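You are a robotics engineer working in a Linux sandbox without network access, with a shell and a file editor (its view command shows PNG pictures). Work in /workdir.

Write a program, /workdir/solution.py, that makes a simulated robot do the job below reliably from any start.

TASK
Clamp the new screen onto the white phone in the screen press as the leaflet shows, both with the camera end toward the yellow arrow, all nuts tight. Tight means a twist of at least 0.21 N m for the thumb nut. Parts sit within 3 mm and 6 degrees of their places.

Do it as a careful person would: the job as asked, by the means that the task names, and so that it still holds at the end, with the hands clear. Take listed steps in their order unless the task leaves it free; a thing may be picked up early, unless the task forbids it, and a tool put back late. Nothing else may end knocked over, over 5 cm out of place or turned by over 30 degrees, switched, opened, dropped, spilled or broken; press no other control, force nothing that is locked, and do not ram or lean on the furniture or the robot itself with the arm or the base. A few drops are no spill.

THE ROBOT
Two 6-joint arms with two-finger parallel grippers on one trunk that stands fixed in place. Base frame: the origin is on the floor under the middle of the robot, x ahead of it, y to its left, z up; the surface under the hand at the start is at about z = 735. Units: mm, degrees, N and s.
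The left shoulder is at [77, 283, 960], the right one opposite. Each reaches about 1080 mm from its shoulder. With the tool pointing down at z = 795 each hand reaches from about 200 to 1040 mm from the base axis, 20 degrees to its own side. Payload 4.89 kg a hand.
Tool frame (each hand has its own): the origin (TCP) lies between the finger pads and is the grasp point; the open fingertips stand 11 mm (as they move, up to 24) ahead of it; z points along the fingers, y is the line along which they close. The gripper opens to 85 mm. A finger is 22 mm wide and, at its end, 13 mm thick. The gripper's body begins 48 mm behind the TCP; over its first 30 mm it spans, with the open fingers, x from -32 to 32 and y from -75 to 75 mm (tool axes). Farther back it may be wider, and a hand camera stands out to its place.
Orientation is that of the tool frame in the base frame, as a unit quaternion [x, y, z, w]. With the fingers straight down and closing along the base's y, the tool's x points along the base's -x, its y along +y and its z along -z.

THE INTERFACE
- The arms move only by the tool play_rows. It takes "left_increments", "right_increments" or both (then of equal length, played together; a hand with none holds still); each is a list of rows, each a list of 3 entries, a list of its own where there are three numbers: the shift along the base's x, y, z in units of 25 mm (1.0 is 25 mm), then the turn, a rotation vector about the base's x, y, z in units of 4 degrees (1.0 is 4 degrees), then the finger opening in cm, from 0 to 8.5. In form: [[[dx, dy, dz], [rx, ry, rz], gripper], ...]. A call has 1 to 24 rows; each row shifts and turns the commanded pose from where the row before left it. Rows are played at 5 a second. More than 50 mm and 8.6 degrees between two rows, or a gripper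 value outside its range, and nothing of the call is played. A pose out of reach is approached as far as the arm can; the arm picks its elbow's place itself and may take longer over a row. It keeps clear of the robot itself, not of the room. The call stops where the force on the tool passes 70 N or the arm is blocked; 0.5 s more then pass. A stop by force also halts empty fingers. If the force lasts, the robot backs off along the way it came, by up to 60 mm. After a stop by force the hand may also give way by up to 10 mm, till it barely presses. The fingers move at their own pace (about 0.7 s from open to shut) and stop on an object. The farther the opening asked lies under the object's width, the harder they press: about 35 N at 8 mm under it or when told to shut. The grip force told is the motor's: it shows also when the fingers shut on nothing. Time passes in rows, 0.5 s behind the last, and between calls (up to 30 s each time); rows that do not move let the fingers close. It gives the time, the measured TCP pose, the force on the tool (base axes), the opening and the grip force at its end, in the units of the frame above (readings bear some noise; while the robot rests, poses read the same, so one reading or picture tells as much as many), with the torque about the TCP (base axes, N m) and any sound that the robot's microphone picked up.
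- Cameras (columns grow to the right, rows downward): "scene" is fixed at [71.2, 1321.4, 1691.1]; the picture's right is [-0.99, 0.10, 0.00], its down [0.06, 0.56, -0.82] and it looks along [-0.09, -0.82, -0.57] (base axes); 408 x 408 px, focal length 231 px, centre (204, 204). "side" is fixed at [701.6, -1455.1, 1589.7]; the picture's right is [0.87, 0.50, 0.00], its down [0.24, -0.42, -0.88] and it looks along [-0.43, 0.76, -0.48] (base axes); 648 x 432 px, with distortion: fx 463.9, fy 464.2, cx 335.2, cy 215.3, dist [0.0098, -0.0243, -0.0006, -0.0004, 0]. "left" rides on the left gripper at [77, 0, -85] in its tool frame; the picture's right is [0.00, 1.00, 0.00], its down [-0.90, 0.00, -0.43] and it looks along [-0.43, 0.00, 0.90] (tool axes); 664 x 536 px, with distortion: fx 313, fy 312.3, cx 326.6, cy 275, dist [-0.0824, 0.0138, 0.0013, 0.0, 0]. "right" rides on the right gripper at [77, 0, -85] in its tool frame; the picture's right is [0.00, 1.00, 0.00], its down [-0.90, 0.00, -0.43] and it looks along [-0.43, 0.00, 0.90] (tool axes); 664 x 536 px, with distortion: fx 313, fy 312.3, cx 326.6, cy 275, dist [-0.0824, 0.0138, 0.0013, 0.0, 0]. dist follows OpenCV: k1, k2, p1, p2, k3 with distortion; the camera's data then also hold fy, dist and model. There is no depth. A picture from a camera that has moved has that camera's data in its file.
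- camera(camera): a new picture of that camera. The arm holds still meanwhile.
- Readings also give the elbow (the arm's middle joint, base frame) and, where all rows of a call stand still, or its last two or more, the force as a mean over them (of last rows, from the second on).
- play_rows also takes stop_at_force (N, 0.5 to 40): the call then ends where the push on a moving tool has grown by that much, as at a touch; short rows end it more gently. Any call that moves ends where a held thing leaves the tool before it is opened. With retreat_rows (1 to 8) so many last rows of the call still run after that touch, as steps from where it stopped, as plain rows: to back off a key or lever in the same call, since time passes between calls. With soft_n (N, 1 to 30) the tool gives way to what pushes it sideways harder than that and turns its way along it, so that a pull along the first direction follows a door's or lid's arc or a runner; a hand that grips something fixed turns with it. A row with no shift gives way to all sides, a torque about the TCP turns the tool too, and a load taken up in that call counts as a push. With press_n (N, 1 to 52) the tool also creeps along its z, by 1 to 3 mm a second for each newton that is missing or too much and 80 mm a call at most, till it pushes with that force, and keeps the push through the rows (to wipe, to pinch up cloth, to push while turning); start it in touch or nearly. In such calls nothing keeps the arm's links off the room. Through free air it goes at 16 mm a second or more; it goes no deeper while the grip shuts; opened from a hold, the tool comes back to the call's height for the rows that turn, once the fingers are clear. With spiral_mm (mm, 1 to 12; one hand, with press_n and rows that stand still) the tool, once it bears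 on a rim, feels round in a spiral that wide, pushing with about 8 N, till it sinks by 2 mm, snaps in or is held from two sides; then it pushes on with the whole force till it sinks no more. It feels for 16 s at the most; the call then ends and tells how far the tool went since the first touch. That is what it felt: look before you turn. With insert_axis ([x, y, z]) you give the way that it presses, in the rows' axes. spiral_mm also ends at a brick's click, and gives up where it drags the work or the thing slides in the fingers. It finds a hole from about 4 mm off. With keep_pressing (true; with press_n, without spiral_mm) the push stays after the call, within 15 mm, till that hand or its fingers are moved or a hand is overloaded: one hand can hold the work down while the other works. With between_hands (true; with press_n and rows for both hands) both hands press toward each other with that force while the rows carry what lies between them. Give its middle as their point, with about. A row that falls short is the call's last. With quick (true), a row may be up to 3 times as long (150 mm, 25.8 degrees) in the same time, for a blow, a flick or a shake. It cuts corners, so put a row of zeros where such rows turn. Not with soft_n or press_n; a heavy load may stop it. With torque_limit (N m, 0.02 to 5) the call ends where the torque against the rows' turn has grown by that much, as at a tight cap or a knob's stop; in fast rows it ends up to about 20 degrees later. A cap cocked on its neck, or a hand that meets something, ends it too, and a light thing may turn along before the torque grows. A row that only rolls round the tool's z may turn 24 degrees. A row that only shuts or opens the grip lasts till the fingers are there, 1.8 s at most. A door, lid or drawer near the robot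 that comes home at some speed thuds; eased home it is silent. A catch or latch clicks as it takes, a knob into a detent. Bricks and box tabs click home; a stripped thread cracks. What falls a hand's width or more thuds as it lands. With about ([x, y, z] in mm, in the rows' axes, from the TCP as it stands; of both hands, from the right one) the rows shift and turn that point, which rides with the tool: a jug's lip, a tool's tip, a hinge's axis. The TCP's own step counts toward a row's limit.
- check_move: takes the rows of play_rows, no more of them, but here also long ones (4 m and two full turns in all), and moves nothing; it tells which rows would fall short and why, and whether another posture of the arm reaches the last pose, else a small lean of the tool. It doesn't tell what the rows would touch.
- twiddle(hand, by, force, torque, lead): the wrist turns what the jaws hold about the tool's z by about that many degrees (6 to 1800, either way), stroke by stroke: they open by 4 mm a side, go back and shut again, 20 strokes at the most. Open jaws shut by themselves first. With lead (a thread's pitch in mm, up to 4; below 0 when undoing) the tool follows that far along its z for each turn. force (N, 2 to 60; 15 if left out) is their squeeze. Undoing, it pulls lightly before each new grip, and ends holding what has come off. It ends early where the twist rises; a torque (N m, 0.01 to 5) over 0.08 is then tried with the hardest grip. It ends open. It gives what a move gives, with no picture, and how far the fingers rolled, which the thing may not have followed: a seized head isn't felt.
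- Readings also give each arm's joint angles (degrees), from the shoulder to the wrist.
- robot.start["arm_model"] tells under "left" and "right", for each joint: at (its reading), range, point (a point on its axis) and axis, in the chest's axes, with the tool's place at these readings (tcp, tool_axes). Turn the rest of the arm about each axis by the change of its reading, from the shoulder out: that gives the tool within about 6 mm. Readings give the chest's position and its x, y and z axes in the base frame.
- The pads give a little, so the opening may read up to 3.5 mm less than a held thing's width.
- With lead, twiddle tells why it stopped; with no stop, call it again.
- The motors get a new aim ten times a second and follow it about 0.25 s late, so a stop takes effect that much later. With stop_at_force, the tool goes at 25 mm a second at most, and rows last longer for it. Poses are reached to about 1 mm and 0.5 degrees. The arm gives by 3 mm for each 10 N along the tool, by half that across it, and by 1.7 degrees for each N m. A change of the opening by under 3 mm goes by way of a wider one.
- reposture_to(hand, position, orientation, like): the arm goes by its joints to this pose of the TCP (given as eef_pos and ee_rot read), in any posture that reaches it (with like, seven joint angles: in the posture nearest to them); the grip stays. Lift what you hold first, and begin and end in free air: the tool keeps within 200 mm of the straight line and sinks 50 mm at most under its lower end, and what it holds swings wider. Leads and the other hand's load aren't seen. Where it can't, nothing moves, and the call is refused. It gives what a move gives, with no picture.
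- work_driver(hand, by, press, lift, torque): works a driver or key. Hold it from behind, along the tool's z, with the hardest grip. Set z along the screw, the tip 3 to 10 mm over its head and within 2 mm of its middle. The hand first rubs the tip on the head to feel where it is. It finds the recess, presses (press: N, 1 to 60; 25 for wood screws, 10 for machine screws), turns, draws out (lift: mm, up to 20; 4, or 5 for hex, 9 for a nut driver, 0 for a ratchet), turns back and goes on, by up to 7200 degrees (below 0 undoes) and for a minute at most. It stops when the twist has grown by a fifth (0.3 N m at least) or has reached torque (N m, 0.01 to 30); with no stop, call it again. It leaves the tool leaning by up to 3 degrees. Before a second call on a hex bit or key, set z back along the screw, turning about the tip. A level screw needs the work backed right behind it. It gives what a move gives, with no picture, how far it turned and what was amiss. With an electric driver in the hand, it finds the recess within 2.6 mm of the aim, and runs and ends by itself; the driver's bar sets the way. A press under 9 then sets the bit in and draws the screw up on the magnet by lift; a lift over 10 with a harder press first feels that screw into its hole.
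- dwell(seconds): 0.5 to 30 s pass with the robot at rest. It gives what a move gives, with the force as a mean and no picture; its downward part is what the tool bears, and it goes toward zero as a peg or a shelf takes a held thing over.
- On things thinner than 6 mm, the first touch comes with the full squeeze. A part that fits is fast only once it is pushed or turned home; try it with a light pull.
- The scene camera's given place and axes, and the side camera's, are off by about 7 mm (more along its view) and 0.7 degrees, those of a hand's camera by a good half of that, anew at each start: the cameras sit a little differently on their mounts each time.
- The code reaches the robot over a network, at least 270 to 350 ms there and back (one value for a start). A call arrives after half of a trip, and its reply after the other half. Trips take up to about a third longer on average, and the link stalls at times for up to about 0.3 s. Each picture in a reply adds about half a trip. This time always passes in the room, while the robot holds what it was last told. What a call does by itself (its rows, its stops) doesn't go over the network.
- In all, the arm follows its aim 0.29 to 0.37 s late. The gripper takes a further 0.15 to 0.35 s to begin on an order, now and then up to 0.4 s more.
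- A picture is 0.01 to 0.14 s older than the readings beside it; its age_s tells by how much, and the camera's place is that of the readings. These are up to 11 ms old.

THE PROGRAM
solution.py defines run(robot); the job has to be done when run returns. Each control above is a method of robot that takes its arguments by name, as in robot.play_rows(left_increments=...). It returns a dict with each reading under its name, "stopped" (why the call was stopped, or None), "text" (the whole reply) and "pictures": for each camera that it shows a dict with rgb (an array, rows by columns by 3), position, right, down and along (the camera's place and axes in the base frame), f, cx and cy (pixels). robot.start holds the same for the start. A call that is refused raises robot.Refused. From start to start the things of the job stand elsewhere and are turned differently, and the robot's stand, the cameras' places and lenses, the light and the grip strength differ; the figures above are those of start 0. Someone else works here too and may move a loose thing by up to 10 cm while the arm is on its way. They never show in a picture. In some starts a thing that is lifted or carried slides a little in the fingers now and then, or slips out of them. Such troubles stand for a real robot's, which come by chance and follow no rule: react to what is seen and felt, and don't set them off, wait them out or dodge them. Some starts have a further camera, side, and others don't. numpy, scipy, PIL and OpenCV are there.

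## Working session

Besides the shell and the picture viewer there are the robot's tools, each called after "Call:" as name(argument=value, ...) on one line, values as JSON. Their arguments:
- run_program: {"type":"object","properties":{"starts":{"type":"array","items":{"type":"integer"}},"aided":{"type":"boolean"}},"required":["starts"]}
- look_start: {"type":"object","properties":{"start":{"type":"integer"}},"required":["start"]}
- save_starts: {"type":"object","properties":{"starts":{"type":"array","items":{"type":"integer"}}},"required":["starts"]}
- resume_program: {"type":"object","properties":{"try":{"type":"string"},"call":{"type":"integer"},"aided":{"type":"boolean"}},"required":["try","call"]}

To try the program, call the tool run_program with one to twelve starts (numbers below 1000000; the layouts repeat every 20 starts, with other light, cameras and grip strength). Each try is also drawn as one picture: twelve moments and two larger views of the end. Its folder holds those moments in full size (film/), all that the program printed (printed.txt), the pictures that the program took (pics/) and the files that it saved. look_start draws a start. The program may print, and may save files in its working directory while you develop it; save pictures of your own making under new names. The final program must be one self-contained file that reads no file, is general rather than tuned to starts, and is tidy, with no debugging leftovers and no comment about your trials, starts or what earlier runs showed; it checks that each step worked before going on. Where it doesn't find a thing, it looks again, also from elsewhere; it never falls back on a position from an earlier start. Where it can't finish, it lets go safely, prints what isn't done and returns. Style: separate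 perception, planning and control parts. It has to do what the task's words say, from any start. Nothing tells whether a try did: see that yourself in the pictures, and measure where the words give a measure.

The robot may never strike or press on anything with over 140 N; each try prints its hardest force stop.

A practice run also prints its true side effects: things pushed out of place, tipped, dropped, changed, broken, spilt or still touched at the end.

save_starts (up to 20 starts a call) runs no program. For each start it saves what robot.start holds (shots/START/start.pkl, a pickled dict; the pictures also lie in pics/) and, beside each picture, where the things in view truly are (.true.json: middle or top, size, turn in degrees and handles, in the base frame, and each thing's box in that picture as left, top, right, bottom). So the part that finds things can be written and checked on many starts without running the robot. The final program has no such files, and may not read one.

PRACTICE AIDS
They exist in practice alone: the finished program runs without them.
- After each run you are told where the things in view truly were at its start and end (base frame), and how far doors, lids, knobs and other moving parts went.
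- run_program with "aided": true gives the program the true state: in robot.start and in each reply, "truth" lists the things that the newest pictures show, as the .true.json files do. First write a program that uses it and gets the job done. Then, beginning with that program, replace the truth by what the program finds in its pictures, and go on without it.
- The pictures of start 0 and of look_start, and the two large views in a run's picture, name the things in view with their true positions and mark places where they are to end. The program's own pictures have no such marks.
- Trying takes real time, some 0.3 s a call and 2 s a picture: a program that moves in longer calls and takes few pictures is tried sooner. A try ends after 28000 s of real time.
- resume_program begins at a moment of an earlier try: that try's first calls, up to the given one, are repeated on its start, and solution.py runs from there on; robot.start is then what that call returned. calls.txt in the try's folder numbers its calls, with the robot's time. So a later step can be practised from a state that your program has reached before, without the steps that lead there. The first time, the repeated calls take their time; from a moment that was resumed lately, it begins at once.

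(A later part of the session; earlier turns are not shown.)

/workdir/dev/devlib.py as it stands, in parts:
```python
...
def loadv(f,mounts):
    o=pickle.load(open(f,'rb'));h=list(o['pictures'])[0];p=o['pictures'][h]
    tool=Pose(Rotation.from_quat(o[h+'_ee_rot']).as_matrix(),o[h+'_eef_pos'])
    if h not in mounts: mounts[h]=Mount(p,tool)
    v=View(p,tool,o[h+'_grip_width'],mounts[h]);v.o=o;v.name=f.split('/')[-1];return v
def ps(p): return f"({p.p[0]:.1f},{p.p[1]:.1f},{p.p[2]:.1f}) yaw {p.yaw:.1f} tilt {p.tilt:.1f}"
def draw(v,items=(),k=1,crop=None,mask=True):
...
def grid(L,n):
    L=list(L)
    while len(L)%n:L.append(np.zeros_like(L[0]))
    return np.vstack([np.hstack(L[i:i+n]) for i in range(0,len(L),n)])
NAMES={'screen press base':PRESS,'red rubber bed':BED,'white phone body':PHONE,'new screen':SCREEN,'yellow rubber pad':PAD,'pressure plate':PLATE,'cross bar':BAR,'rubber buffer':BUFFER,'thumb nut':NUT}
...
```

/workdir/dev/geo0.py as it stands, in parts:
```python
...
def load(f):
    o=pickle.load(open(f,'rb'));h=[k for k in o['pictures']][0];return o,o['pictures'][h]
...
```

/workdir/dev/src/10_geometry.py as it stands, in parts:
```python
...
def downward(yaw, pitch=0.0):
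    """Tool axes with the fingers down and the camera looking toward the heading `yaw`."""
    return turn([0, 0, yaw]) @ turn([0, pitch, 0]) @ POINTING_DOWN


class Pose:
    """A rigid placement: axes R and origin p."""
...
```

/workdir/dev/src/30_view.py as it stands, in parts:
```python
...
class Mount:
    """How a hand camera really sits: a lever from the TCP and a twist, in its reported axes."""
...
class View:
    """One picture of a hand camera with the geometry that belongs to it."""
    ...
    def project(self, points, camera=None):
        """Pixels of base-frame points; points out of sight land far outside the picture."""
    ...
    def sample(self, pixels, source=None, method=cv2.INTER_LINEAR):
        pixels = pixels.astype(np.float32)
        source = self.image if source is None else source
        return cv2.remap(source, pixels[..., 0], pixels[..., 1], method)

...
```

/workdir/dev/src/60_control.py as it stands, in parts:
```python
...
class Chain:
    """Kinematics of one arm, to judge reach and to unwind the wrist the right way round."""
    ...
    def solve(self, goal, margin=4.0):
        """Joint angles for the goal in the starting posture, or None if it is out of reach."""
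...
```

```bash
cd /workdir/dev; cat src/60_control.py dbg.py draft.py devlib.py
```

```text
# =============================================================================
# Control: one arm
# =============================================================================

class Chain:
    """Kinematics of one arm, to judge reach and to unwind the wrist the right way round."""

    def __init__(self, model, chest):
        self.rest = np.array(model["at"], float)
        self.limits = np.array(model["range"], float)
        self.axes = np.array(model["axis"], float) @ chest.R.T
        self.points = chest.apply(model["point"])
        self.tool = chest @ Pose(np.array(model["tool_axes"]).T, model["tcp"])
        self.moving = self.limits[:, 1] > self.limits[:, 0]

    def forward(self, joints):
        """The tool's pose and its Jacobian (mm and degrees for each degree)."""
        link, axes, points = Pose(), [], []
        for axis, point, angle in zip(self.axes, self.points, joints - self.rest):
            axes.append(link.R @ axis)
            points.append(link.apply(point))
            rotation = turn(axis * angle)
            link = link @ Pose(rotation, point - rotation @ point)
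        tool = link @ self.tool
        return tool, np.c_[np.radians(np.cross(axes, tool.p - np.array(points))), axes].T

    def solve(self, goal, margin=4.0):
        """Joint angles for the goal in the starting posture, or None if it is out of reach."""
        joints = self.rest.copy()
        joints[-1] += self.axes[-1, 2] * wrap(goal.yaw - self.tool.yaw)
        for _ in range(40):
            tool, jacobian = self.forward(joints)
            miss = np.r_[goal.p - tool.p, turn_vector(goal.R @ tool.R.T)]
            if np.abs(miss).max() < 0.5:
                joints[-1] = wrap(joints[-1])
                room = np.minimum(joints - self.limits[:, 0], self.limits[:, 1] - joints)
                return joints if room[self.moving].min() > margin else None
            step = np.linalg.solve(jacobian.T @ jacobian + 0.01 * np.eye(len(joints)), jacobian.T @ miss)
            joints = joints + step / max(1.0, np.abs(step).max() / 15)
        return None

    def spin(self, joints_from, joints_to):
        """The turn about the vertical that the first and the last joint make together."""
        change = joints_to - joints_from
        return change[0] * self.axes[0, 2] + change[-1] * self.axes[-1, 2]


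class Arm:
    """Moves one hand and keeps track of the pose that it is commanded to."""

    ROWS_PER_CALL = 24

    def __init__(self, robot, side):
        self.robot, self.side = robot, side
        start = robot.start
        self.read(start)
        self.aim = self.pose
        self.asked_opening = min(self.opening, FULL_OPENING)
        chest = Pose(np.array(start["chest axes"]).T, start["chest position"])
        self.chain = Chain(start["arm_model"][side], chest)
        self.mount = Mount(start["pictures"][side], self.pose)

    def read(self, reply):
        side = self.side
        self.reply = reply
        self.pose = Pose(Rotation.from_quat(reply[side + "_ee_rot"]).as_matrix(), reply[side + "_eef_pos"])
        self.force = np.array(reply[side + "_contact_force"], float)
        self.torque = np.array(reply[side + "_torque"], float)
        self.opening = float(reply[side + "_grip_width"])
        self.squeeze = float(reply[side + "_gripper_force"])
        self.joints = np.array(reply[side + "_joint angles"], float)

    def view_of(self, picture):
        return View(picture, self.pose, self.opening, self.mount)

    def look(self):
        return self.view_of(self.robot.camera(camera=self.side)["pictures"][self.side])

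    def reaches(self, pose):
        return self.chain.solve(pose) is not None

    def row(self, shift=(0, 0, 0), rotation=(0, 0, 0)):
        return [[float(v) / 25 for v in shift], [float(v) / 4 for v in rotation], self.asked_opening / 10]

    def rows_between(self, start, goal, spin, step):
        rest = turn_vector(turn([0, 0, -spin]) @ goal.R @ start.R.T)
        count = int(np.ceil(max(np.linalg.norm(goal.p - start.p) / step,
                                (abs(spin) + np.linalg.norm(rest)) / 8.0, 1)))
        axes = [turn([0, 0, spin * k / count]) @ turn(rest * k / count) for k in range(count + 1)]
        return [self.row((goal.p - start.p) / count, turn_vector(b @ a.T)) for a, b in zip(axes, axes[1:])]

    def play(self, rows, goal, **options):
        """Play rows that lead to `goal`; tells whether they all ran."""
        for first in range(0, len(rows), self.ROWS_PER_CALL):
            chunk = {self.side + "_increments": rows[first:first + self.ROWS_PER_CALL]}
            self.read(self.robot.play_rows(**chunk, **options))
            if self.reply["stopped"]:
                self.aim = self.pose
                return False
        self.aim = goal
        return True

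    def move(self, *goals, step=40.0, opening=None, **options):
        """Go through the goals in straight lines, `step` mm a row; tells whether it got there."""
        if opening is not None:
            self.asked_opening = opening
        rows, start, joints = [], self.aim, self.joints
        for goal in goals:
            spin = wrap(goal.yaw - start.yaw)
            solved = self.chain.solve(goal, margin=-10)
            if solved is not None:
                spin += 360 * round((self.chain.spin(joints, solved) - spin) / 360)
                joints = solved
            rows += self.rows_between(start, goal, spin, step)
            start = goal
        if not self.play(rows + [self.row()], start, **options):
            return False
        distance, angle = self.aim.gap_to(self.pose)
        if distance > 4 or angle > 2:
            self.aim = self.pose
            return False
        if np.linalg.norm(self.force) < 2.5:
            self.aim = Pose(self.aim.R @ turn(0.5 * turn_vector(self.aim.R.T @ self.pose.R)),
                            self.aim.p + 0.5 * (self.pose.p - self.aim.p))
        return True

    def settle(self, goal, tolerance=0.45):
        """Come to rest at the goal as exactly as the motors allow."""
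        for _ in range(4):
            if not self.move(goal, step=8):
                return False
            if np.linalg.norm((self.pose.p - goal.p)[:2]) < tolerance:
                break
        return True

    def feel(self, goal, force=4.0, step=2.0):
        """Go toward the goal until something is touched; tells whether it was."""
        rows = self.rows_between(self.aim, goal, wrap(goal.yaw - self.aim.yaw), step)
        return not self.play(rows, goal, stop_at_force=force)

    def grip(self, opening):
        self.asked_opening = opening
        self.play([self.row()] * 3, self.aim)

    def twiddle(self, by, **options):
        self.read(self.robot.twiddle(hand=self.side, by=by, **options))
        self.aim = self.pose
        self.asked_opening = min(self.opening, FULL_OPENING)


import pickle,time
np.set_printoptions(precision=2,suppress=True,linewidth=170)
_log=open('log.txt','w');_n=[0]
def ps(p): return f"({p.p[0]:.1f},{p.p[1]:.1f},{p.p[2]:.1f}) yaw {p.yaw:.1f} tilt {p.tilt:.1f}"
def log(*a): print(*a,file=_log,flush=True)
def st(a,tag): log(f"  [{tag}] t={a.reply['clock']} {ps(a.pose)} F{a.force} T{a.torque} w={a.opening} g={a.squeeze}", (a.reply['stopped'] or '')[:70], [l for l in a.reply['text'].split('\n') if not l.startswith(('left','right','chest','clock','stopped'))] or '')
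def _look(self):
    o=self.robot.camera(camera=self.side);_n[0]+=1;self.truth=o.get('truth')
    pickle.dump({**self.reply,**o,'mount':self.mount.values},open(f'v{_n[0]:03d}.pkl','wb'));log(f'  pic {_n[0]}')
    return self.view_of(o['pictures'][self.side])
Arm.look=_look
NAMES={'screen press base':PRESS,'red rubber bed':BED,'white phone body':PHONE,'new screen':SCREEN,'yellow rubber pad':PAD,'pressure plate':PLATE,'cross bar':BAR,'rubber buffer':BUFFER,'thumb nut':NUT}
def truths(T,kind):
    return [Pose.level(t['centre'][0],t['centre'][1],t['foot_top_z'][0]+14 if kind is PRESS else t['centre'][2]+kind.height/2,t['yaw']+90) for t in T if NAMES.get(t['name']) is kind]

FLIP=np.diag([-1.,1,-1])
def aimpose(target,yaw,pitch,dist):
    R=downward(yaw,pitch);return Pose(R,np.array(target)-R@np.array([-0.25,0,0.968])*dist-R@[77,0,-85])
def pick(a,kind,g,mat,press,target):
    best=None
    for yaw in ([g.yaw,g.yaw+180] if not kind.is_round else [g.yaw+kind.symmetry*k for k in range(360//kind.symmetry)]):
        t=Pose(downward(yaw),[*g.p[:2],840])
        if not a.reaches(t):continue
        c=abs(wrap(yaw-a.pose.yaw+180))
        if kind.symmetry==360 and not a.reaches(Pose(downward(target.yaw+yaw-g.yaw),[*target.p[:2],840])):continue
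        if best is None or c<best[0]:best=(c,t)
    w=26.3 if kind is NUT else kind.width
    a.move(a.aim.at_height(max(a.aim.p[2],850)),best[1].at_height(850),best[1],opening=w+12);v=a.look()
    f=fit_pose(kind,g,[v],LEVEL if kind in(BAR,NUT,BUFFER) else LOOSE);P=f.pose;log(kind.name,'seen',ps(P),round(f.support,2),'truth',ps(g))
    if kind not in (BAR,NUT,BUFFER):P=P.shifted([0,0,0.8])
    k=min(range(0,360,min(kind.symmetry,180)),key=lambda k:abs(wrap(P.yaw+k+180-best[1].yaw)))
    R=(P.R if P.tilt>2 else turn([0,0,P.yaw]))@turn([0,0,k])@FLIP
    depth=kind.height+2.5
    low=min((P.p+R@[sx*11,sy*(w/2+8),depth])[2] for sx in(1,-1) for sy in(1,-1))
    depth-=max(0,mat+0.5-low)
    G=Pose(R,P.p+R@[0,0,depth-tip_reach(w)])
    a.move(G.nudged([0,0,-18,0,0,0]));t=a.feel(G);st(a,f'down touch={t} depth={depth:.1f}')
    if t:a.move(a.pose.nudged([0,0,-(tip_reach(w)-tip_reach(w+12))-0.2,0,0,0]))
    a.grip(w-9);st(a,'grip')
    held=a.pose.inverse()@P;held.p[1]=0
    a.move(a.aim.shifted([0,0,12]),step=6);st(a,'lift')
    return held,w
def carry(a,kind,held,target,press,above):
    opts=[target@Pose(turn([0,0,k]))@held.inverse() for k in range(0,360,kind.symmetry)]
    opts=[o for o in opts if a.reaches(o.at_height(850))]
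    T=min(opts,key=lambda o:abs(a.chain.solve(o.at_height(850))[-1]-a.joints[-1]) if not kind.is_round else abs(wrap(o.yaw-180-press.yaw)))
    H=T.shifted([0,0,above]);a.move(a.aim.at_height(H.p[2]+10),H.shifted([0,0,10]),H);st(a,'over')
    return T
def measure(a,kind,held,press):
    v=a.look();f=fit_pose(kind,a.pose@held,[v],(5,5,5,5,5,5) if not kind.is_round else (5,5,0.3,2,2,5),WIDE if not kind.is_round else (5,3,2,1.5));h2=a.pose.inverse()@f.pose
    p=fit_pose(PRESS,press,[v],LEVEL,NARROW,[kind.body(f.pose,1)])
    d=held.inverse()@h2
    log('  held',h2.p,'change',d.p,turn_vector(d.R),round(f.support,2),'press',p.pose.p-press.p,round(p.pose.yaw-press.yaw,2),round(p.support,2),p.agreeing)
    return h2,p.pose
def goal_for(a,kind,held,target):
    return min([target@Pose(turn([0,0,k]))@held.inverse() for k in range(0,360,kind.symmetry)],key=lambda o:o.gap_to(a.pose)[1])
def run(robot):
    T=robot.start['truth'];a=Arm(robot,'right');o=Arm(robot,'left')
    o.move(Pose(downward(0),[450,560,1080]))
    press=truths(T,PRESS)[0];V=[]
    for yaw,pitch,dist in[(-80,-20,240),(0,12,220),(80,-20,240)]:
        a.move(aimpose(press.p+[0,0,10],yaw,pitch,dist));V.append(a.look())
    f=fit_pose(PRESS,press,V,(20,20,10,.01,.01,10),(14,10)+WIDE,mount=a.mount);press=f.pose;log('press',ps(press),f.support,a.mount.values.tolist());T=a.truth+T
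    a.move(Pose(downward(0,10),press.p+[120,0,300]));a.look();T=a.truth
    mat=press.p[2]-14;z=0
    for kind in LAYERS:
        z+=kind.height;target=press.nudged([0,0,z,0,0,0])
        held,w=pick(a,kind,truths(T,kind)[0],mat,press,target)
        G=carry(a,kind,held,target,press,STUD_HEIGHT+8-z+kind.height)
        held,p2=measure(a,kind,held,press);G=goal_for(a,kind,held,p2.nudged([0,0,z,0,0,0]))
        a.move(G.shifted([0,0,GUIDE_HEIGHT+4-z+kind.height]),step=15);held,p2=measure(a,kind,held,press);G=goal_for(a,kind,held,p2.nudged([0,0,z,0,0,0]))
        a.settle(G.shifted([0,0,GUIDE_HEIGHT+2-z+kind.height]));log('  err',a.pose.p-G.p)
        t=a.feel(G.shifted([0,0,-1.5]));st(a,f'placed {t} err {a.pose.p-G.p}')
        a.grip(w+9);st(a,'open');a.move(a.aim.shifted([0,0,15]),step=8);a.move(a.aim.at_height(850));v=a.look()
        f=fit_pose(kind,target,[v]);log('  result',ps(press.inverse()@f.pose),round(f.support,2),'want',z,[ps(press.inverse()@t) for t in truths(a.truth,kind)])
    z+=8
    for g,x in zip(truths(T,BAR),(36,-36)):
        kind=BAR;target=press.nudged([x,0,z,0,0,90]);held,w=pick(a,kind,g,mat,press,target)
        G=carry(a,kind,held,target,press,STUD_HEIGHT+5-z+8)
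        held,p2=measure(a,kind,held,press);G=goal_for(a,kind,held,p2.nudged([x,0,z,0,0,90]))
        a.settle(G.shifted([0,0,STUD_HEIGHT+1.5-z+8]));log('  err',a.pose.p-G.p)
        t=a.feel(G.shifted([0,0,-1.5]),8);st(a,f'placed {t} err {a.pose.p-G.p}')
        if a.pose.p[2]-G.p[2]>15:
            a.play([a.row()]*5,a.aim,press_n=10,spiral_mm=3);a.aim=a.pose;st(a,f'spiral err {a.pose.p-G.p}')
        a.grip(w+9);st(a,'open');a.move(a.aim.shifted([0,0,15]),step=8);a.move(a.aim.at_height(850));v=a.look()
        log('  result',[ps(press.inverse()@t) for t in truths(a.truth,kind)])
    for kind in (BUFFER,NUT):
      z+=kind.height
      for i,(g,s) in enumerate(zip(truths(T,kind),STUDS)):
        target=press.nudged([*s,z,0,0,0]);held,w=pick(a,kind,g,mat,press,target)
        G=carry(a,kind,held,target,press,STUD_HEIGHT+5-z+kind.height)
        held,p2=measure(a,kind,held,press);G=Pose(G.R,p2.apply([*s,z])-G.R@held.p)
        a.settle(G.shifted([0,0,STUD_HEIGHT+1.5-z+kind.height]));log('  err',a.pose.p-G.p)
        t=a.feel(G.shifted([0,0,-1.5]),6);st(a,f'placed {t} err {a.pose.p-G.p}')
        if kind is BUFFER and a.pose.p[2]-G.p[2]>15:
            a.play([a.row()]*5,a.aim,press_n=10,spiral_mm=3);a.aim=a.pose;st(a,f'spiral err {a.pose.p-G.p}')
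        if kind is NUT:
            for k in range(5):
                t0=time.time();a.twiddle(360 if k==0 else 1440,lead=1.25,torque=0.3);st(a,f'twiddle err {a.pose.p-G.p} wall {time.time()-t0:.0f}')
                if k==0:a.look()
                if a.pose.p[2]-G.p[2]<1:break
        else:a.grip(w+9);st(a,'open')
        a.move(a.aim.shifted([0,0,15]),step=8);a.move(a.aim.at_height(870));v=a.look()
        log('  result',[ps(press.inverse()@t) for t in truths(a.truth,kind)])
        if kind is NUT:return
import glob,pickle,json,sys,time
for _f in sorted(glob.glob('/workdir/dev/src/[1-9]*.py')): exec(compile(open(_f).read(),_f,'exec'))
np.set_printoptions(precision=2,suppress=True,linewidth=170)
def loadv(f,mounts):
    o=pickle.load(open(f,'rb'));h=list(o['pictures'])[0];p=o['pictures'][h]
    tool=Pose(Rotation.from_quat(o[h+'_ee_rot']).as_matrix(),o[h+'_eef_pos'])
    if h not in mounts: mounts[h]=Mount(p,tool)
    v=View(p,tool,o[h+'_grip_width'],mounts[h]);v.o=o;v.name=f.split('/')[-1];return v
def ps(p): return f"({p.p[0]:.1f},{p.p[1]:.1f},{p.p[2]:.1f}) yaw {p.yaw:.1f} tilt {p.tilt:.1f}"
def draw(v,items=(),k=1,crop=None,mask=True):
    im=np.clip(v.image[:,:,::-1],0,255).astype(np.uint8).copy()
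    im=cv2.resize(im,None,fx=k,fy=k,interpolation=cv2.INTER_CUBIC)
    if mask:
        cs,_=cv2.findContours(cv2.resize(v.free,None,fx=k,fy=k,interpolation=cv2.INTER_NEAREST),cv2.RETR_LIST,cv2.CHAIN_APPROX_NONE);cv2.drawContours(im,cs,-1,(255,0,255),1)
    for kind,pose in items:
        for a in v.project(pose.apply(kind.edges[:,:3])): cv2.circle(im,tuple(np.round((a+.5)*k-.5).astype(int)),1,(0,255,0),-1)
    if crop: im=im[int(crop[1]*k):int(crop[3]*k),int(crop[0]*k):int(crop[2]*k)]
    return im
def grid(L,n):
    L=list(L)
    while len(L)%n:L.append(np.zeros_like(L[0]))
    return np.vstack([np.hstack(L[i:i+n]) for i in range(0,len(L),n)])
NAMES={'screen press base':PRESS,'red rubber bed':BED,'white phone body':PHONE,'new screen':SCREEN,'yellow rubber pad':PAD,'pressure plate':PLATE,'cross bar':BAR,'rubber buffer':BUFFER,'thumb nut':NUT}
def truth_pose(t):
    k=NAMES[t['name']];c=t['centre']
    return k,Pose.level(c[0],c[1],751 if k is PRESS else c[2]+k.height/2,t['yaw']+90)
```

```bash
cd /workdir; nproc; free -g | head -2; ls runs/005_start21 | head -80 | tr '\n' ' '; ls shots/3 shots/3/pics; cat dev/collect.py; cat runs/007_start33/calls.txt | tail -12 | cut -c1-260
```

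```text
2
               total        used        free      shared  buff/cache   available
Mem:               3           0           3           0           0           3
bar_right_011.pkl bed_right_006.pkl body_right_007.pkl buffer_right_012.pkl cal_right_003.pkl cal_right_004.pkl cal_right_005.pkl calls.txt film film.png nut_right_013.pkl pad_right_009.pkl pics plate_right_010.pkl printed.txt screen_right_008.pkl solution.py sur_right_001.pkl sur_right_002.pkl shots/3:
pics
start.pkl

shots/3/pics:
000_left.json
000_left.png
000_left.true.json
000_right.json
000_right.png
000_right.true.json
000_scene.json
000_scene.png
000_scene.true.json
000_side.json
000_side.png
000_side.true.json
def run(robot):
    t0=time.time()
    T=robot.start['truth'];T=T['things'] if isinstance(T,dict) else T
    b=[t for t in T if t['name']=='screen press base'][0];B=np.array(b['centre'][:2]+[760.])
    h='right' if B[1]<20 else 'left';sg=1 if h=='right' else -1
    a=Arm(robot,h);o=Arm(robot,'left' if h=='right' else 'right')
    o.go([450,sg*560,1080])
    M=B+[70,0,0]
    for dy in (-110,110):
        a.go([M[0]+50,M[1]+dy,1010],down(0,10),hold=1);a.look('sur')
    for yaw,tilt,dist,roll in [(-80,-20,240,0),(0,12,220,0),(80,-20,240,0)]:
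        a.aim(B,yaw,tilt,dist,roll);a.look('cal')
    seen={}
    for t in T:
        n=t['name'];seen[n]=seen.get(n,0)+1
        if n=='screen press base' or t['size'][1] not in (124,114,19,28) or seen[n]>(1 if n!='thumb nut' else 1):continue
        yaw=(t['yaw']+90+90)%180-90
        a.go(t['centre'][:2]+[840],down(yaw),hold=1);a.look(n.split()[-1])
    r=robot.check_move(**{h+'_increments':[[[30,0,0],[0,0,0],8.5]]});print(r)
    print('wall',time.time()-t0,t0)
199 360.3 s play_rows
200 363.2 s play_rows
201 363.5 s camera
202 365.1 s play_rows
203 366.4 s play_rows
204 368.5 s play_rows
205 397.9 s twiddle
206 398.3 s camera
207 464.4 s twiddle
208 466.0 s play_rows
209 467.4 s play_rows
210 467.8 s camera
```

```bash
cd /workdir/dev; cat > t1.py <<'E'
from devlib import *
L=[]
for r in ('005_start21','005_start24','005_start26','005_start39'):
    m={}
    for f in sorted(glob.glob(f'/workdir/runs/{r}/sur_*.pkl'))[:3]:
        v=loadv(f,m);L.append(draw(v,mask=False));print(f,ps(v.tool))
cv2.imwrite('o.png',cv2.resize(grid(L,3),None,fx=.8,fy=.8,interpolation=cv2.INTER_AREA))
E
python3 t1.py
```

```text
/workdir/runs/005_start21/sur_right_001.pkl (538.5,-219.3,1009.8) yaw 179.8 tilt 9.9
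/workdir/runs/005_start21/sur_right_002.pkl (538.8,0.3,1009.6) yaw 179.9 tilt 9.9
/workdir/runs/005_start24/sur_right_001.pkl (515.3,-147.8,1010.2) yaw 180.0 tilt 9.8
/workdir/runs/005_start24/sur_right_002.pkl (514.8,73.4,1010.0) yaw 180.0 tilt 9.8
/workdir/runs/005_start26/sur_right_001.pkl (488.9,-184.5,1009.6) yaw -180.0 tilt 9.9
/workdir/runs/005_start26/sur_right_002.pkl (487.8,34.4,1010.4) yaw -180.0 tilt 9.9
/workdir/runs/005_start39/sur_right_001.pkl (747.3,-112.3,1014.7) yaw 180.0 tilt 9.8
/workdir/runs/005_start39/sur_right_002.pkl (744.0,57.3,1009.0) yaw -179.9 tilt 9.9
```

View /workdir/dev/o.png

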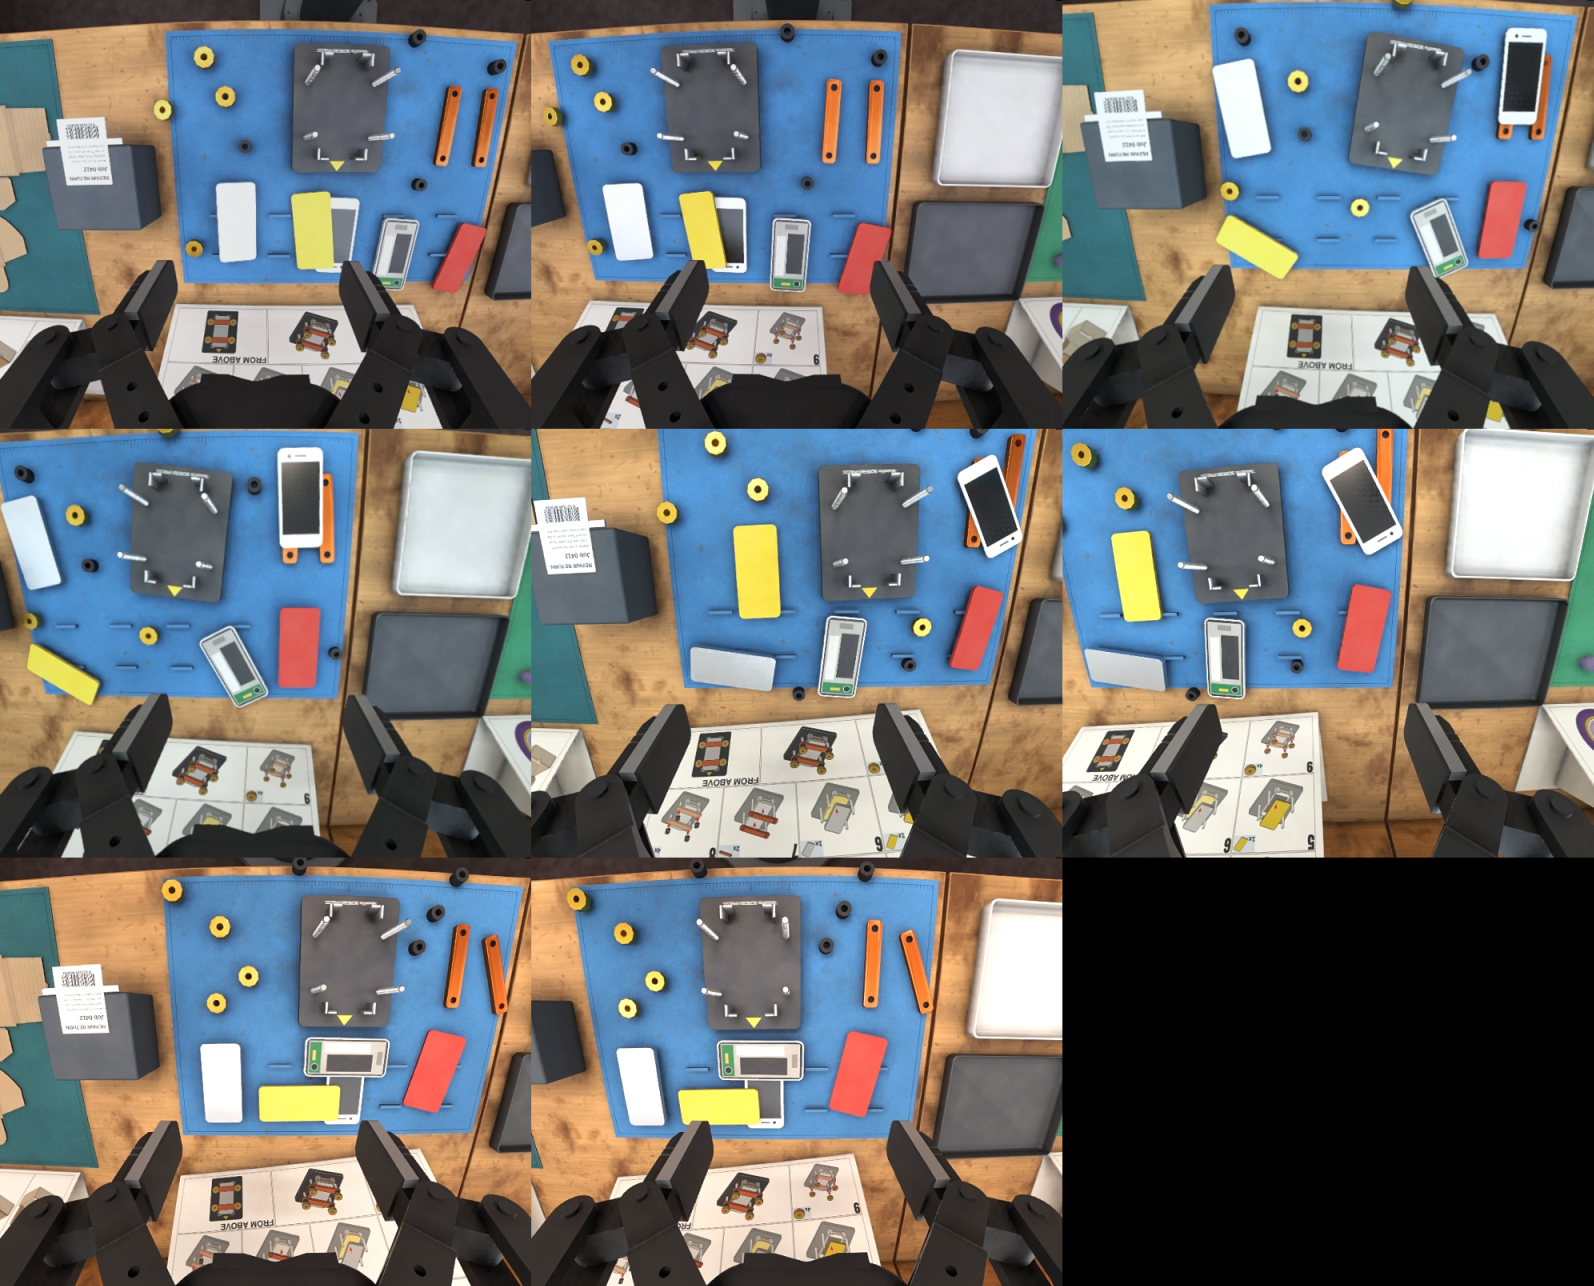

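View /workdir/dev/layouts.png

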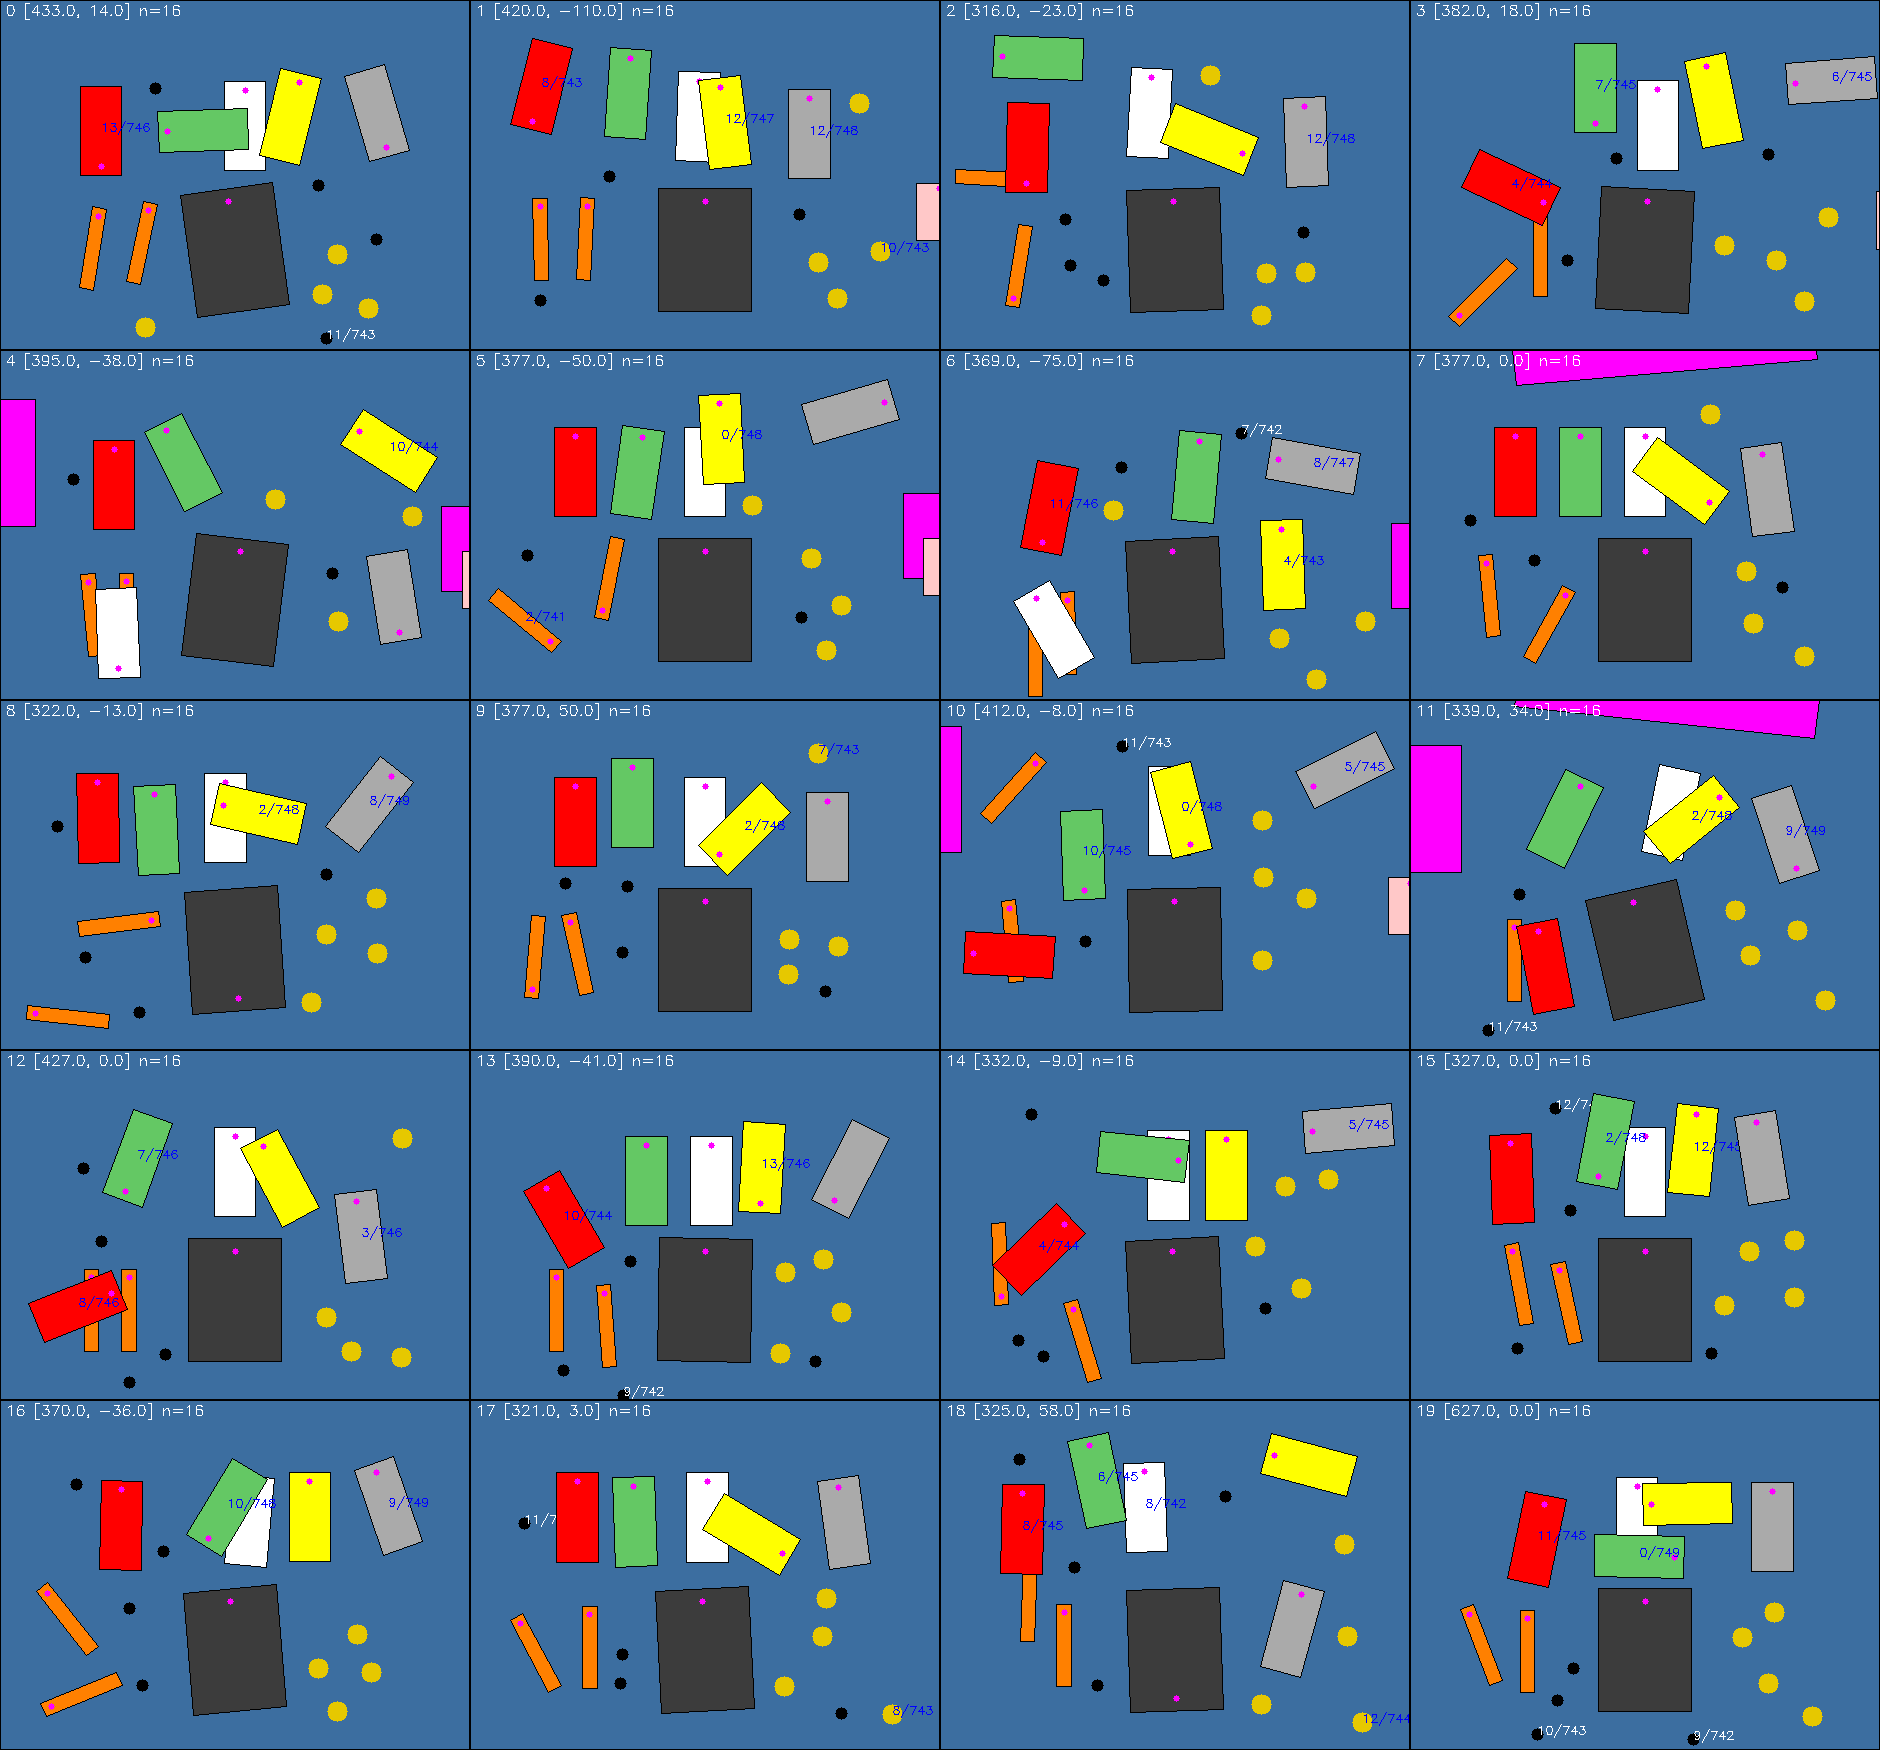

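```bash
cd /workdir/dev; cat > t2.py <<'E'
from devlib import *
L=[]
for s in range(20):
    o=pickle.load(open(f'/workdir/shots/{s}/start.pkl','rb'))
    xs,ys=np.meshgrid(np.arange(1100,100,-5.),np.arange(750,-750,-5.),indexing='ij')
    P=np.stack([xs,ys,np.full_like(xs,737)],-1)
    row=[]
    for c in ('scene','right'):
        p=o['pictures'][c]
        tool=Pose(Rotation.from_quat(o['right_ee_rot']).as_matrix(),o['right_eef_pos'])
        v=View(p,tool,85,Mount(p,tool))
        im=v.sample(v.project(P))
        row.append(np.clip(im[:,:,::-1],0,255).astype(np.uint8))
    L.append(np.hstack(row))
    print(s,o['right_eef_pos'],o['left_eef_pos'],o['chest position'],list(o['pictures']))
cv2.imwrite('o.png',grid(L,3))
E
python3 t2.py
```

```text
0 [636.1, -144.2, 1030.9] [691.5, 361.2, 1051.6] [0.1, 0.0, 960.0] ['scene', 'right', 'left', 'side']
1 [499.1, -420.7, 1030.2] [599.6, 56.8, 999.7] [-0.1, 0.1, 960.0] ['scene', 'right', 'left', 'side']
2 [703.4, -270.9, 994.4] [577.7, 220.2, 1033.4] [-0.1, 0.0, 960.0] ['scene', 'right', 'left', 'side']
3 [584.0, -321.9, 1001.0] [583.7, 207.4, 1054.8] [0.1, 0.1, 960.2] ['scene', 'right', 'left', 'side']
4 [591.1, -274.2, 1067.1] [650.4, 200.1, 1023.4] [-0.0, 0.0, 960.1] ['scene', 'right', 'left', 'side']
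5 [570.8, -362.8, 1083.7] [549.8, 109.2, 1016.3] [-0.1, -0.2, 960.0] ['scene', 'right', 'left', 'side']
6 [580.5, -407.8, 1026.5] [546.7, 123.7, 1087.6] [-0.1, -0.0, 959.9] ['scene', 'right', 'left', 'side']
7 [684.9, -351.3, 1055.6] [544.5, 133.4, 998.8] [0.1, 0.0, 959.8] ['scene', 'right', 'left', 'side']
8 [615.8, -206.3, 1081.5] [533.8, 170.3, 1071.9] [-0.0, 0.1, 960.2] ['scene', 'right', 'left', 'side']
9 [531.1, -179.3, 1003.8] [600.0, 280.9, 1062.8] [0.0, 0.0, 960.0] ['scene', 'right', 'left', 'side']
10 [584.2, -196.7, 1077.7] [653.4, 346.7, 1075.6] [-0.1, 0.1, 960.1] ['scene', 'right', 'left', 'side']
11 [702.3, -270.5, 1012.0] [592.5, 324.1, 1022.9] [0.3, -0.0, 960.0] ['scene', 'right', 'left', 'side']
12 [598.7, -315.3, 1070.1] [589.7, 183.8, 1095.7] [-0.0, -0.0, 960.0] ['scene', 'right', 'left', 'side']
13 [666.2, -361.7, 1093.6] [522.9, 202.0, 1046.1] [-0.1, -0.1, 960.0] ['scene', 'right', 'left', 'side']
14 [610.4, -174.2, 1008.8] [490.2, 271.8, 1078.0] [-0.0, -0.1, 960.1] ['scene', 'right', 'left', 'side']
15 [649.7, -374.8, 990.5] [618.7, 235.8, 1096.8] [-0.1, -0.1, 960.1] ['scene', 'right', 'left', 'side']
16 [694.0, -336.9, 1040.7] [577.3, 158.3, 1090.0] [-0.1, 0.1, 960.0] ['scene', 'right', 'left', 'side']
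17 [620.2, -221.2, 1062.3] [687.8, 282.2, 1021.2] [0.1, -0.0, 960.0] ['scene', 'right', 'left', 'side']
18 [601.4, -186.3, 1081.3] [611.1, 294.1, 1058.3] [0.0, -0.0, 960.3] ['scene', 'right', 'left', 'side']
19 [567.6, -277.7, 995.2] [517.8, 214.5, 1067.9] [-0.1, -0.1, 959.9] ['scene', 'right', 'left', 'side']
```

View /workdir/dev/o.png

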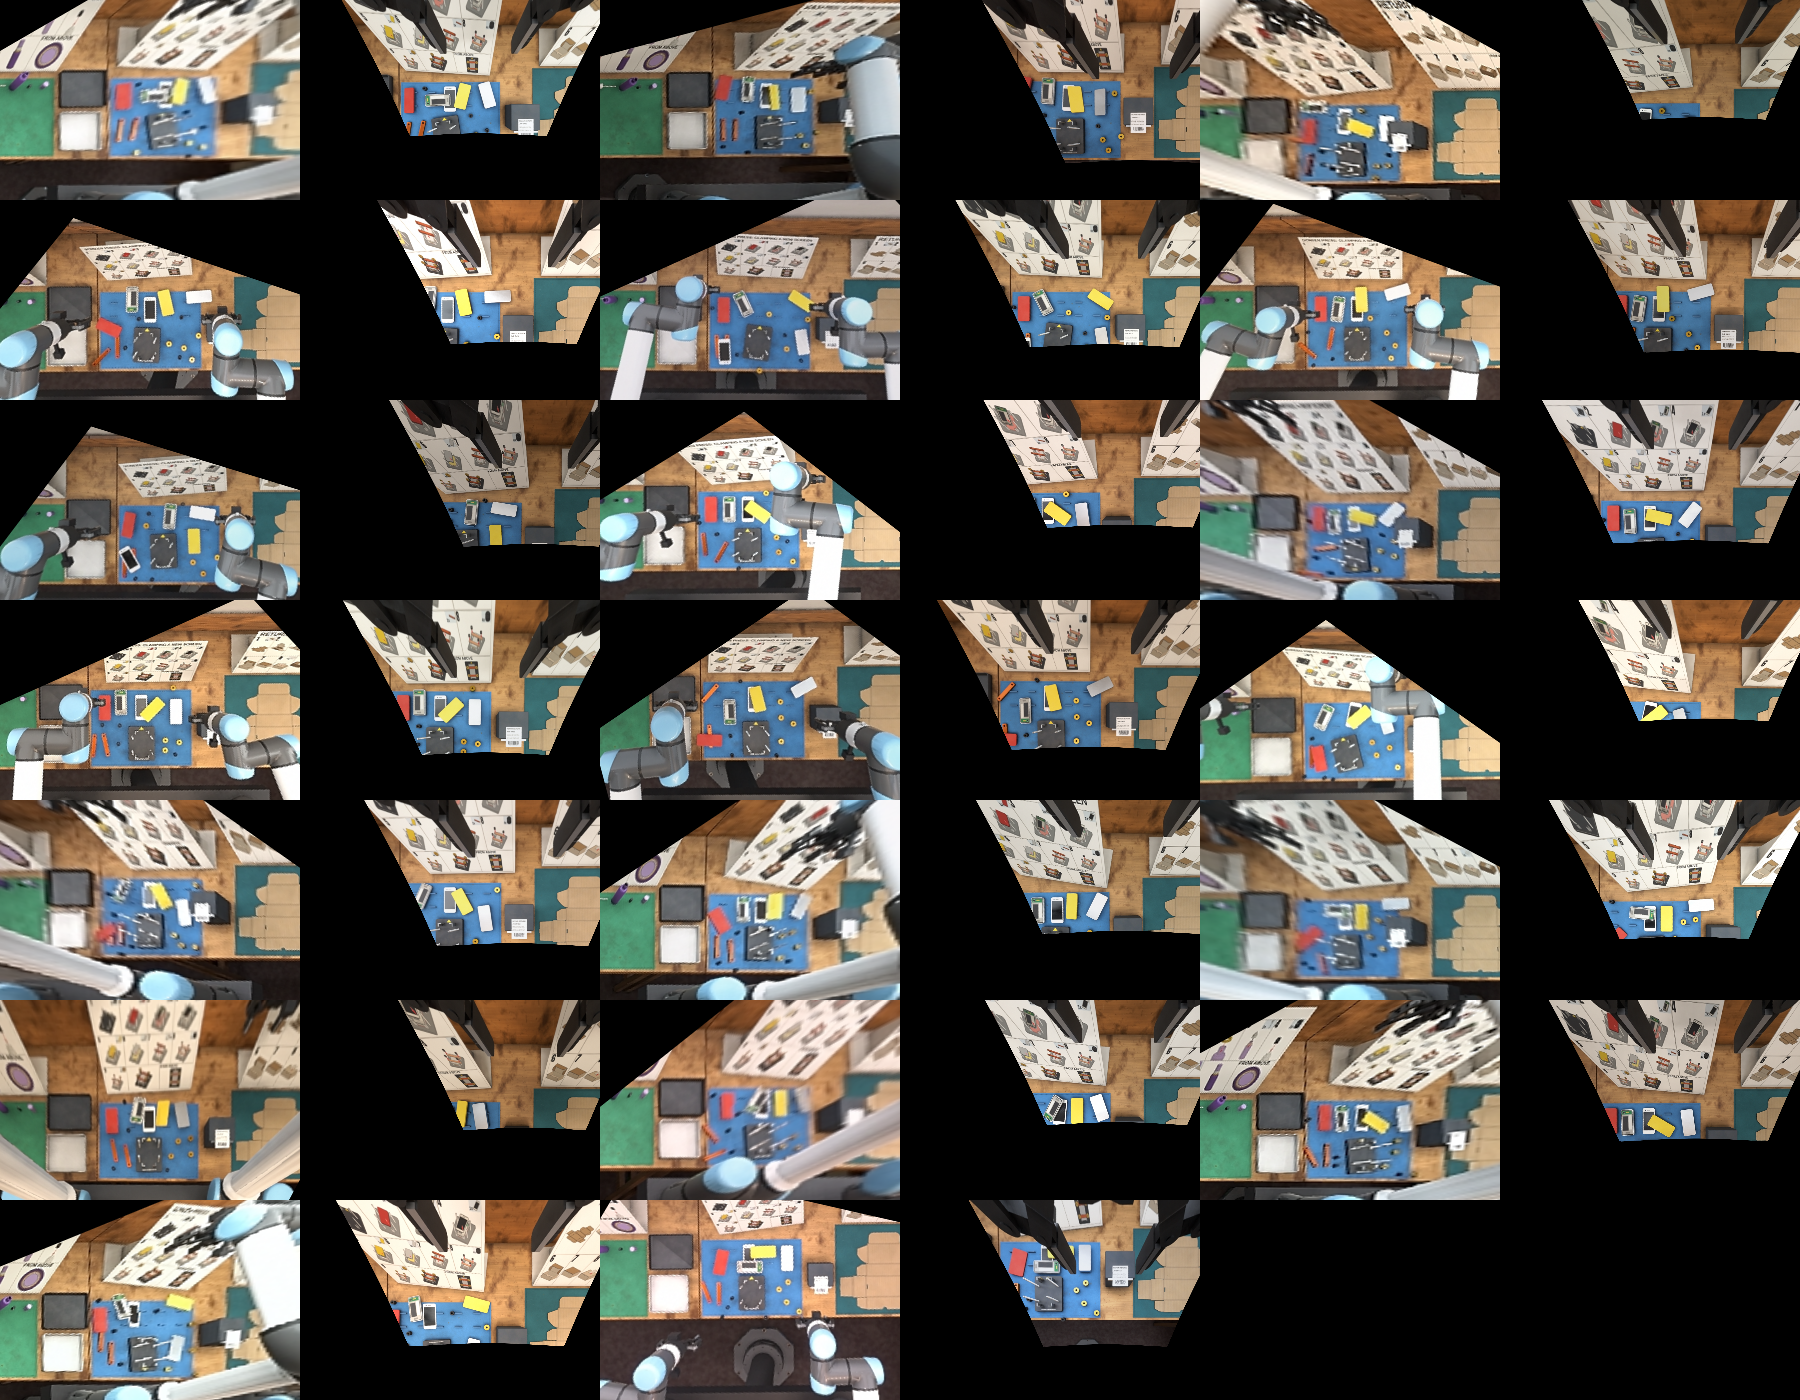

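```bash
cd /workdir/dev; cat > t3.py <<'E'
from devlib import *
seen={}
for s in range(20):
    for c in ('scene','right','left','side'):
        try:T=json.load(open(f'/workdir/shots/{s}/pics/000_{c}.true.json'))
        except: continue
        T=T['things'] if isinstance(T,dict) else T
        for t in T:
            if t['name'] not in NAMES and (t['name'],s) not in seen:
                seen[t['name'],s]=t
for (n,s),t in sorted(seen.items()):
    if 'leaf' in n or s<3:print(s,{k:v for k,v in t.items() if k not in('box',)})
# reach maps
o=pickle.load(open('/workdir/shots/0/start.pkl','rb'))
chest=Pose(np.array(o["chest axes"]).T,o["chest position"])
for side in('right','left'):
    c=Chain(o['arm_model'][side],chest);print(side,c.limits.tolist())
    for x in range(900,140,-50):
        print(x,''.join('#' if c.solve(Pose(downward(30),[x,y,760])) is not None and c.solve(Pose(downward(30),[x,y,860])) is not None else '.' for y in range(400,-401,-25)))
E
python3 t3.py
```

```text
1 {'name': 'address label', 'centre': [473.0, -435.0, 810.0], 'size': [62.0, 80.0, 0.0], 'yaw': -90.0, 'tilt': 0, 'foot_top_z': [810.0, 811.0]}
7 {'name': 'leaflet', 'centre': [789.0, -22.0, 868.0], 'size': [420.0, 193.0, 265.0], 'yaw': -85.0, 'tilt': 0, 'foot_top_z': [735.0, 1000.0]}
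11 {'name': 'leaflet', 'centre': [751.0, -3.0, 868.0], 'size': [420.0, 193.0, 265.0], 'yaw': -96.0, 'tilt': 0, 'foot_top_z': [735.0, 1000.0]}
right [[-170.0, 170.0], [-95.0, 112.0], [0.0, 0.0], [2.0, 164.0], [-66.0, 273.0], [-170.0, 170.0], [-175.0, 175.0]]
900 ...................##############
850 ...............##################
800 ............#####################
750 .........########################
700 .......##########################
650 .....############################
600 ....#############################
550 ..###############################
500 .################################
450 #################################
400 #################################
350 #################################
300 ############################.....
250 #########################........
200 ########################.........
150 #######################..........
left [[-170.0, 170.0], [-95.0, 112.0], [0.0, 0.0], [2.0, 164.0], [-66.0, 273.0], [-170.0, 170.0], [-175.0, 175.0]]
900 ##############...................
850 ##################...............
800 #####################............
750 ########################.........
700 ##########################.......
650 ############################.....
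600 #############################....
550 ###############################..
500 ################################.
450 #################################
400 #################################
350 #################################
300 .....############################
250 ........#########################
200 .........########################
150 ..........#######################
```

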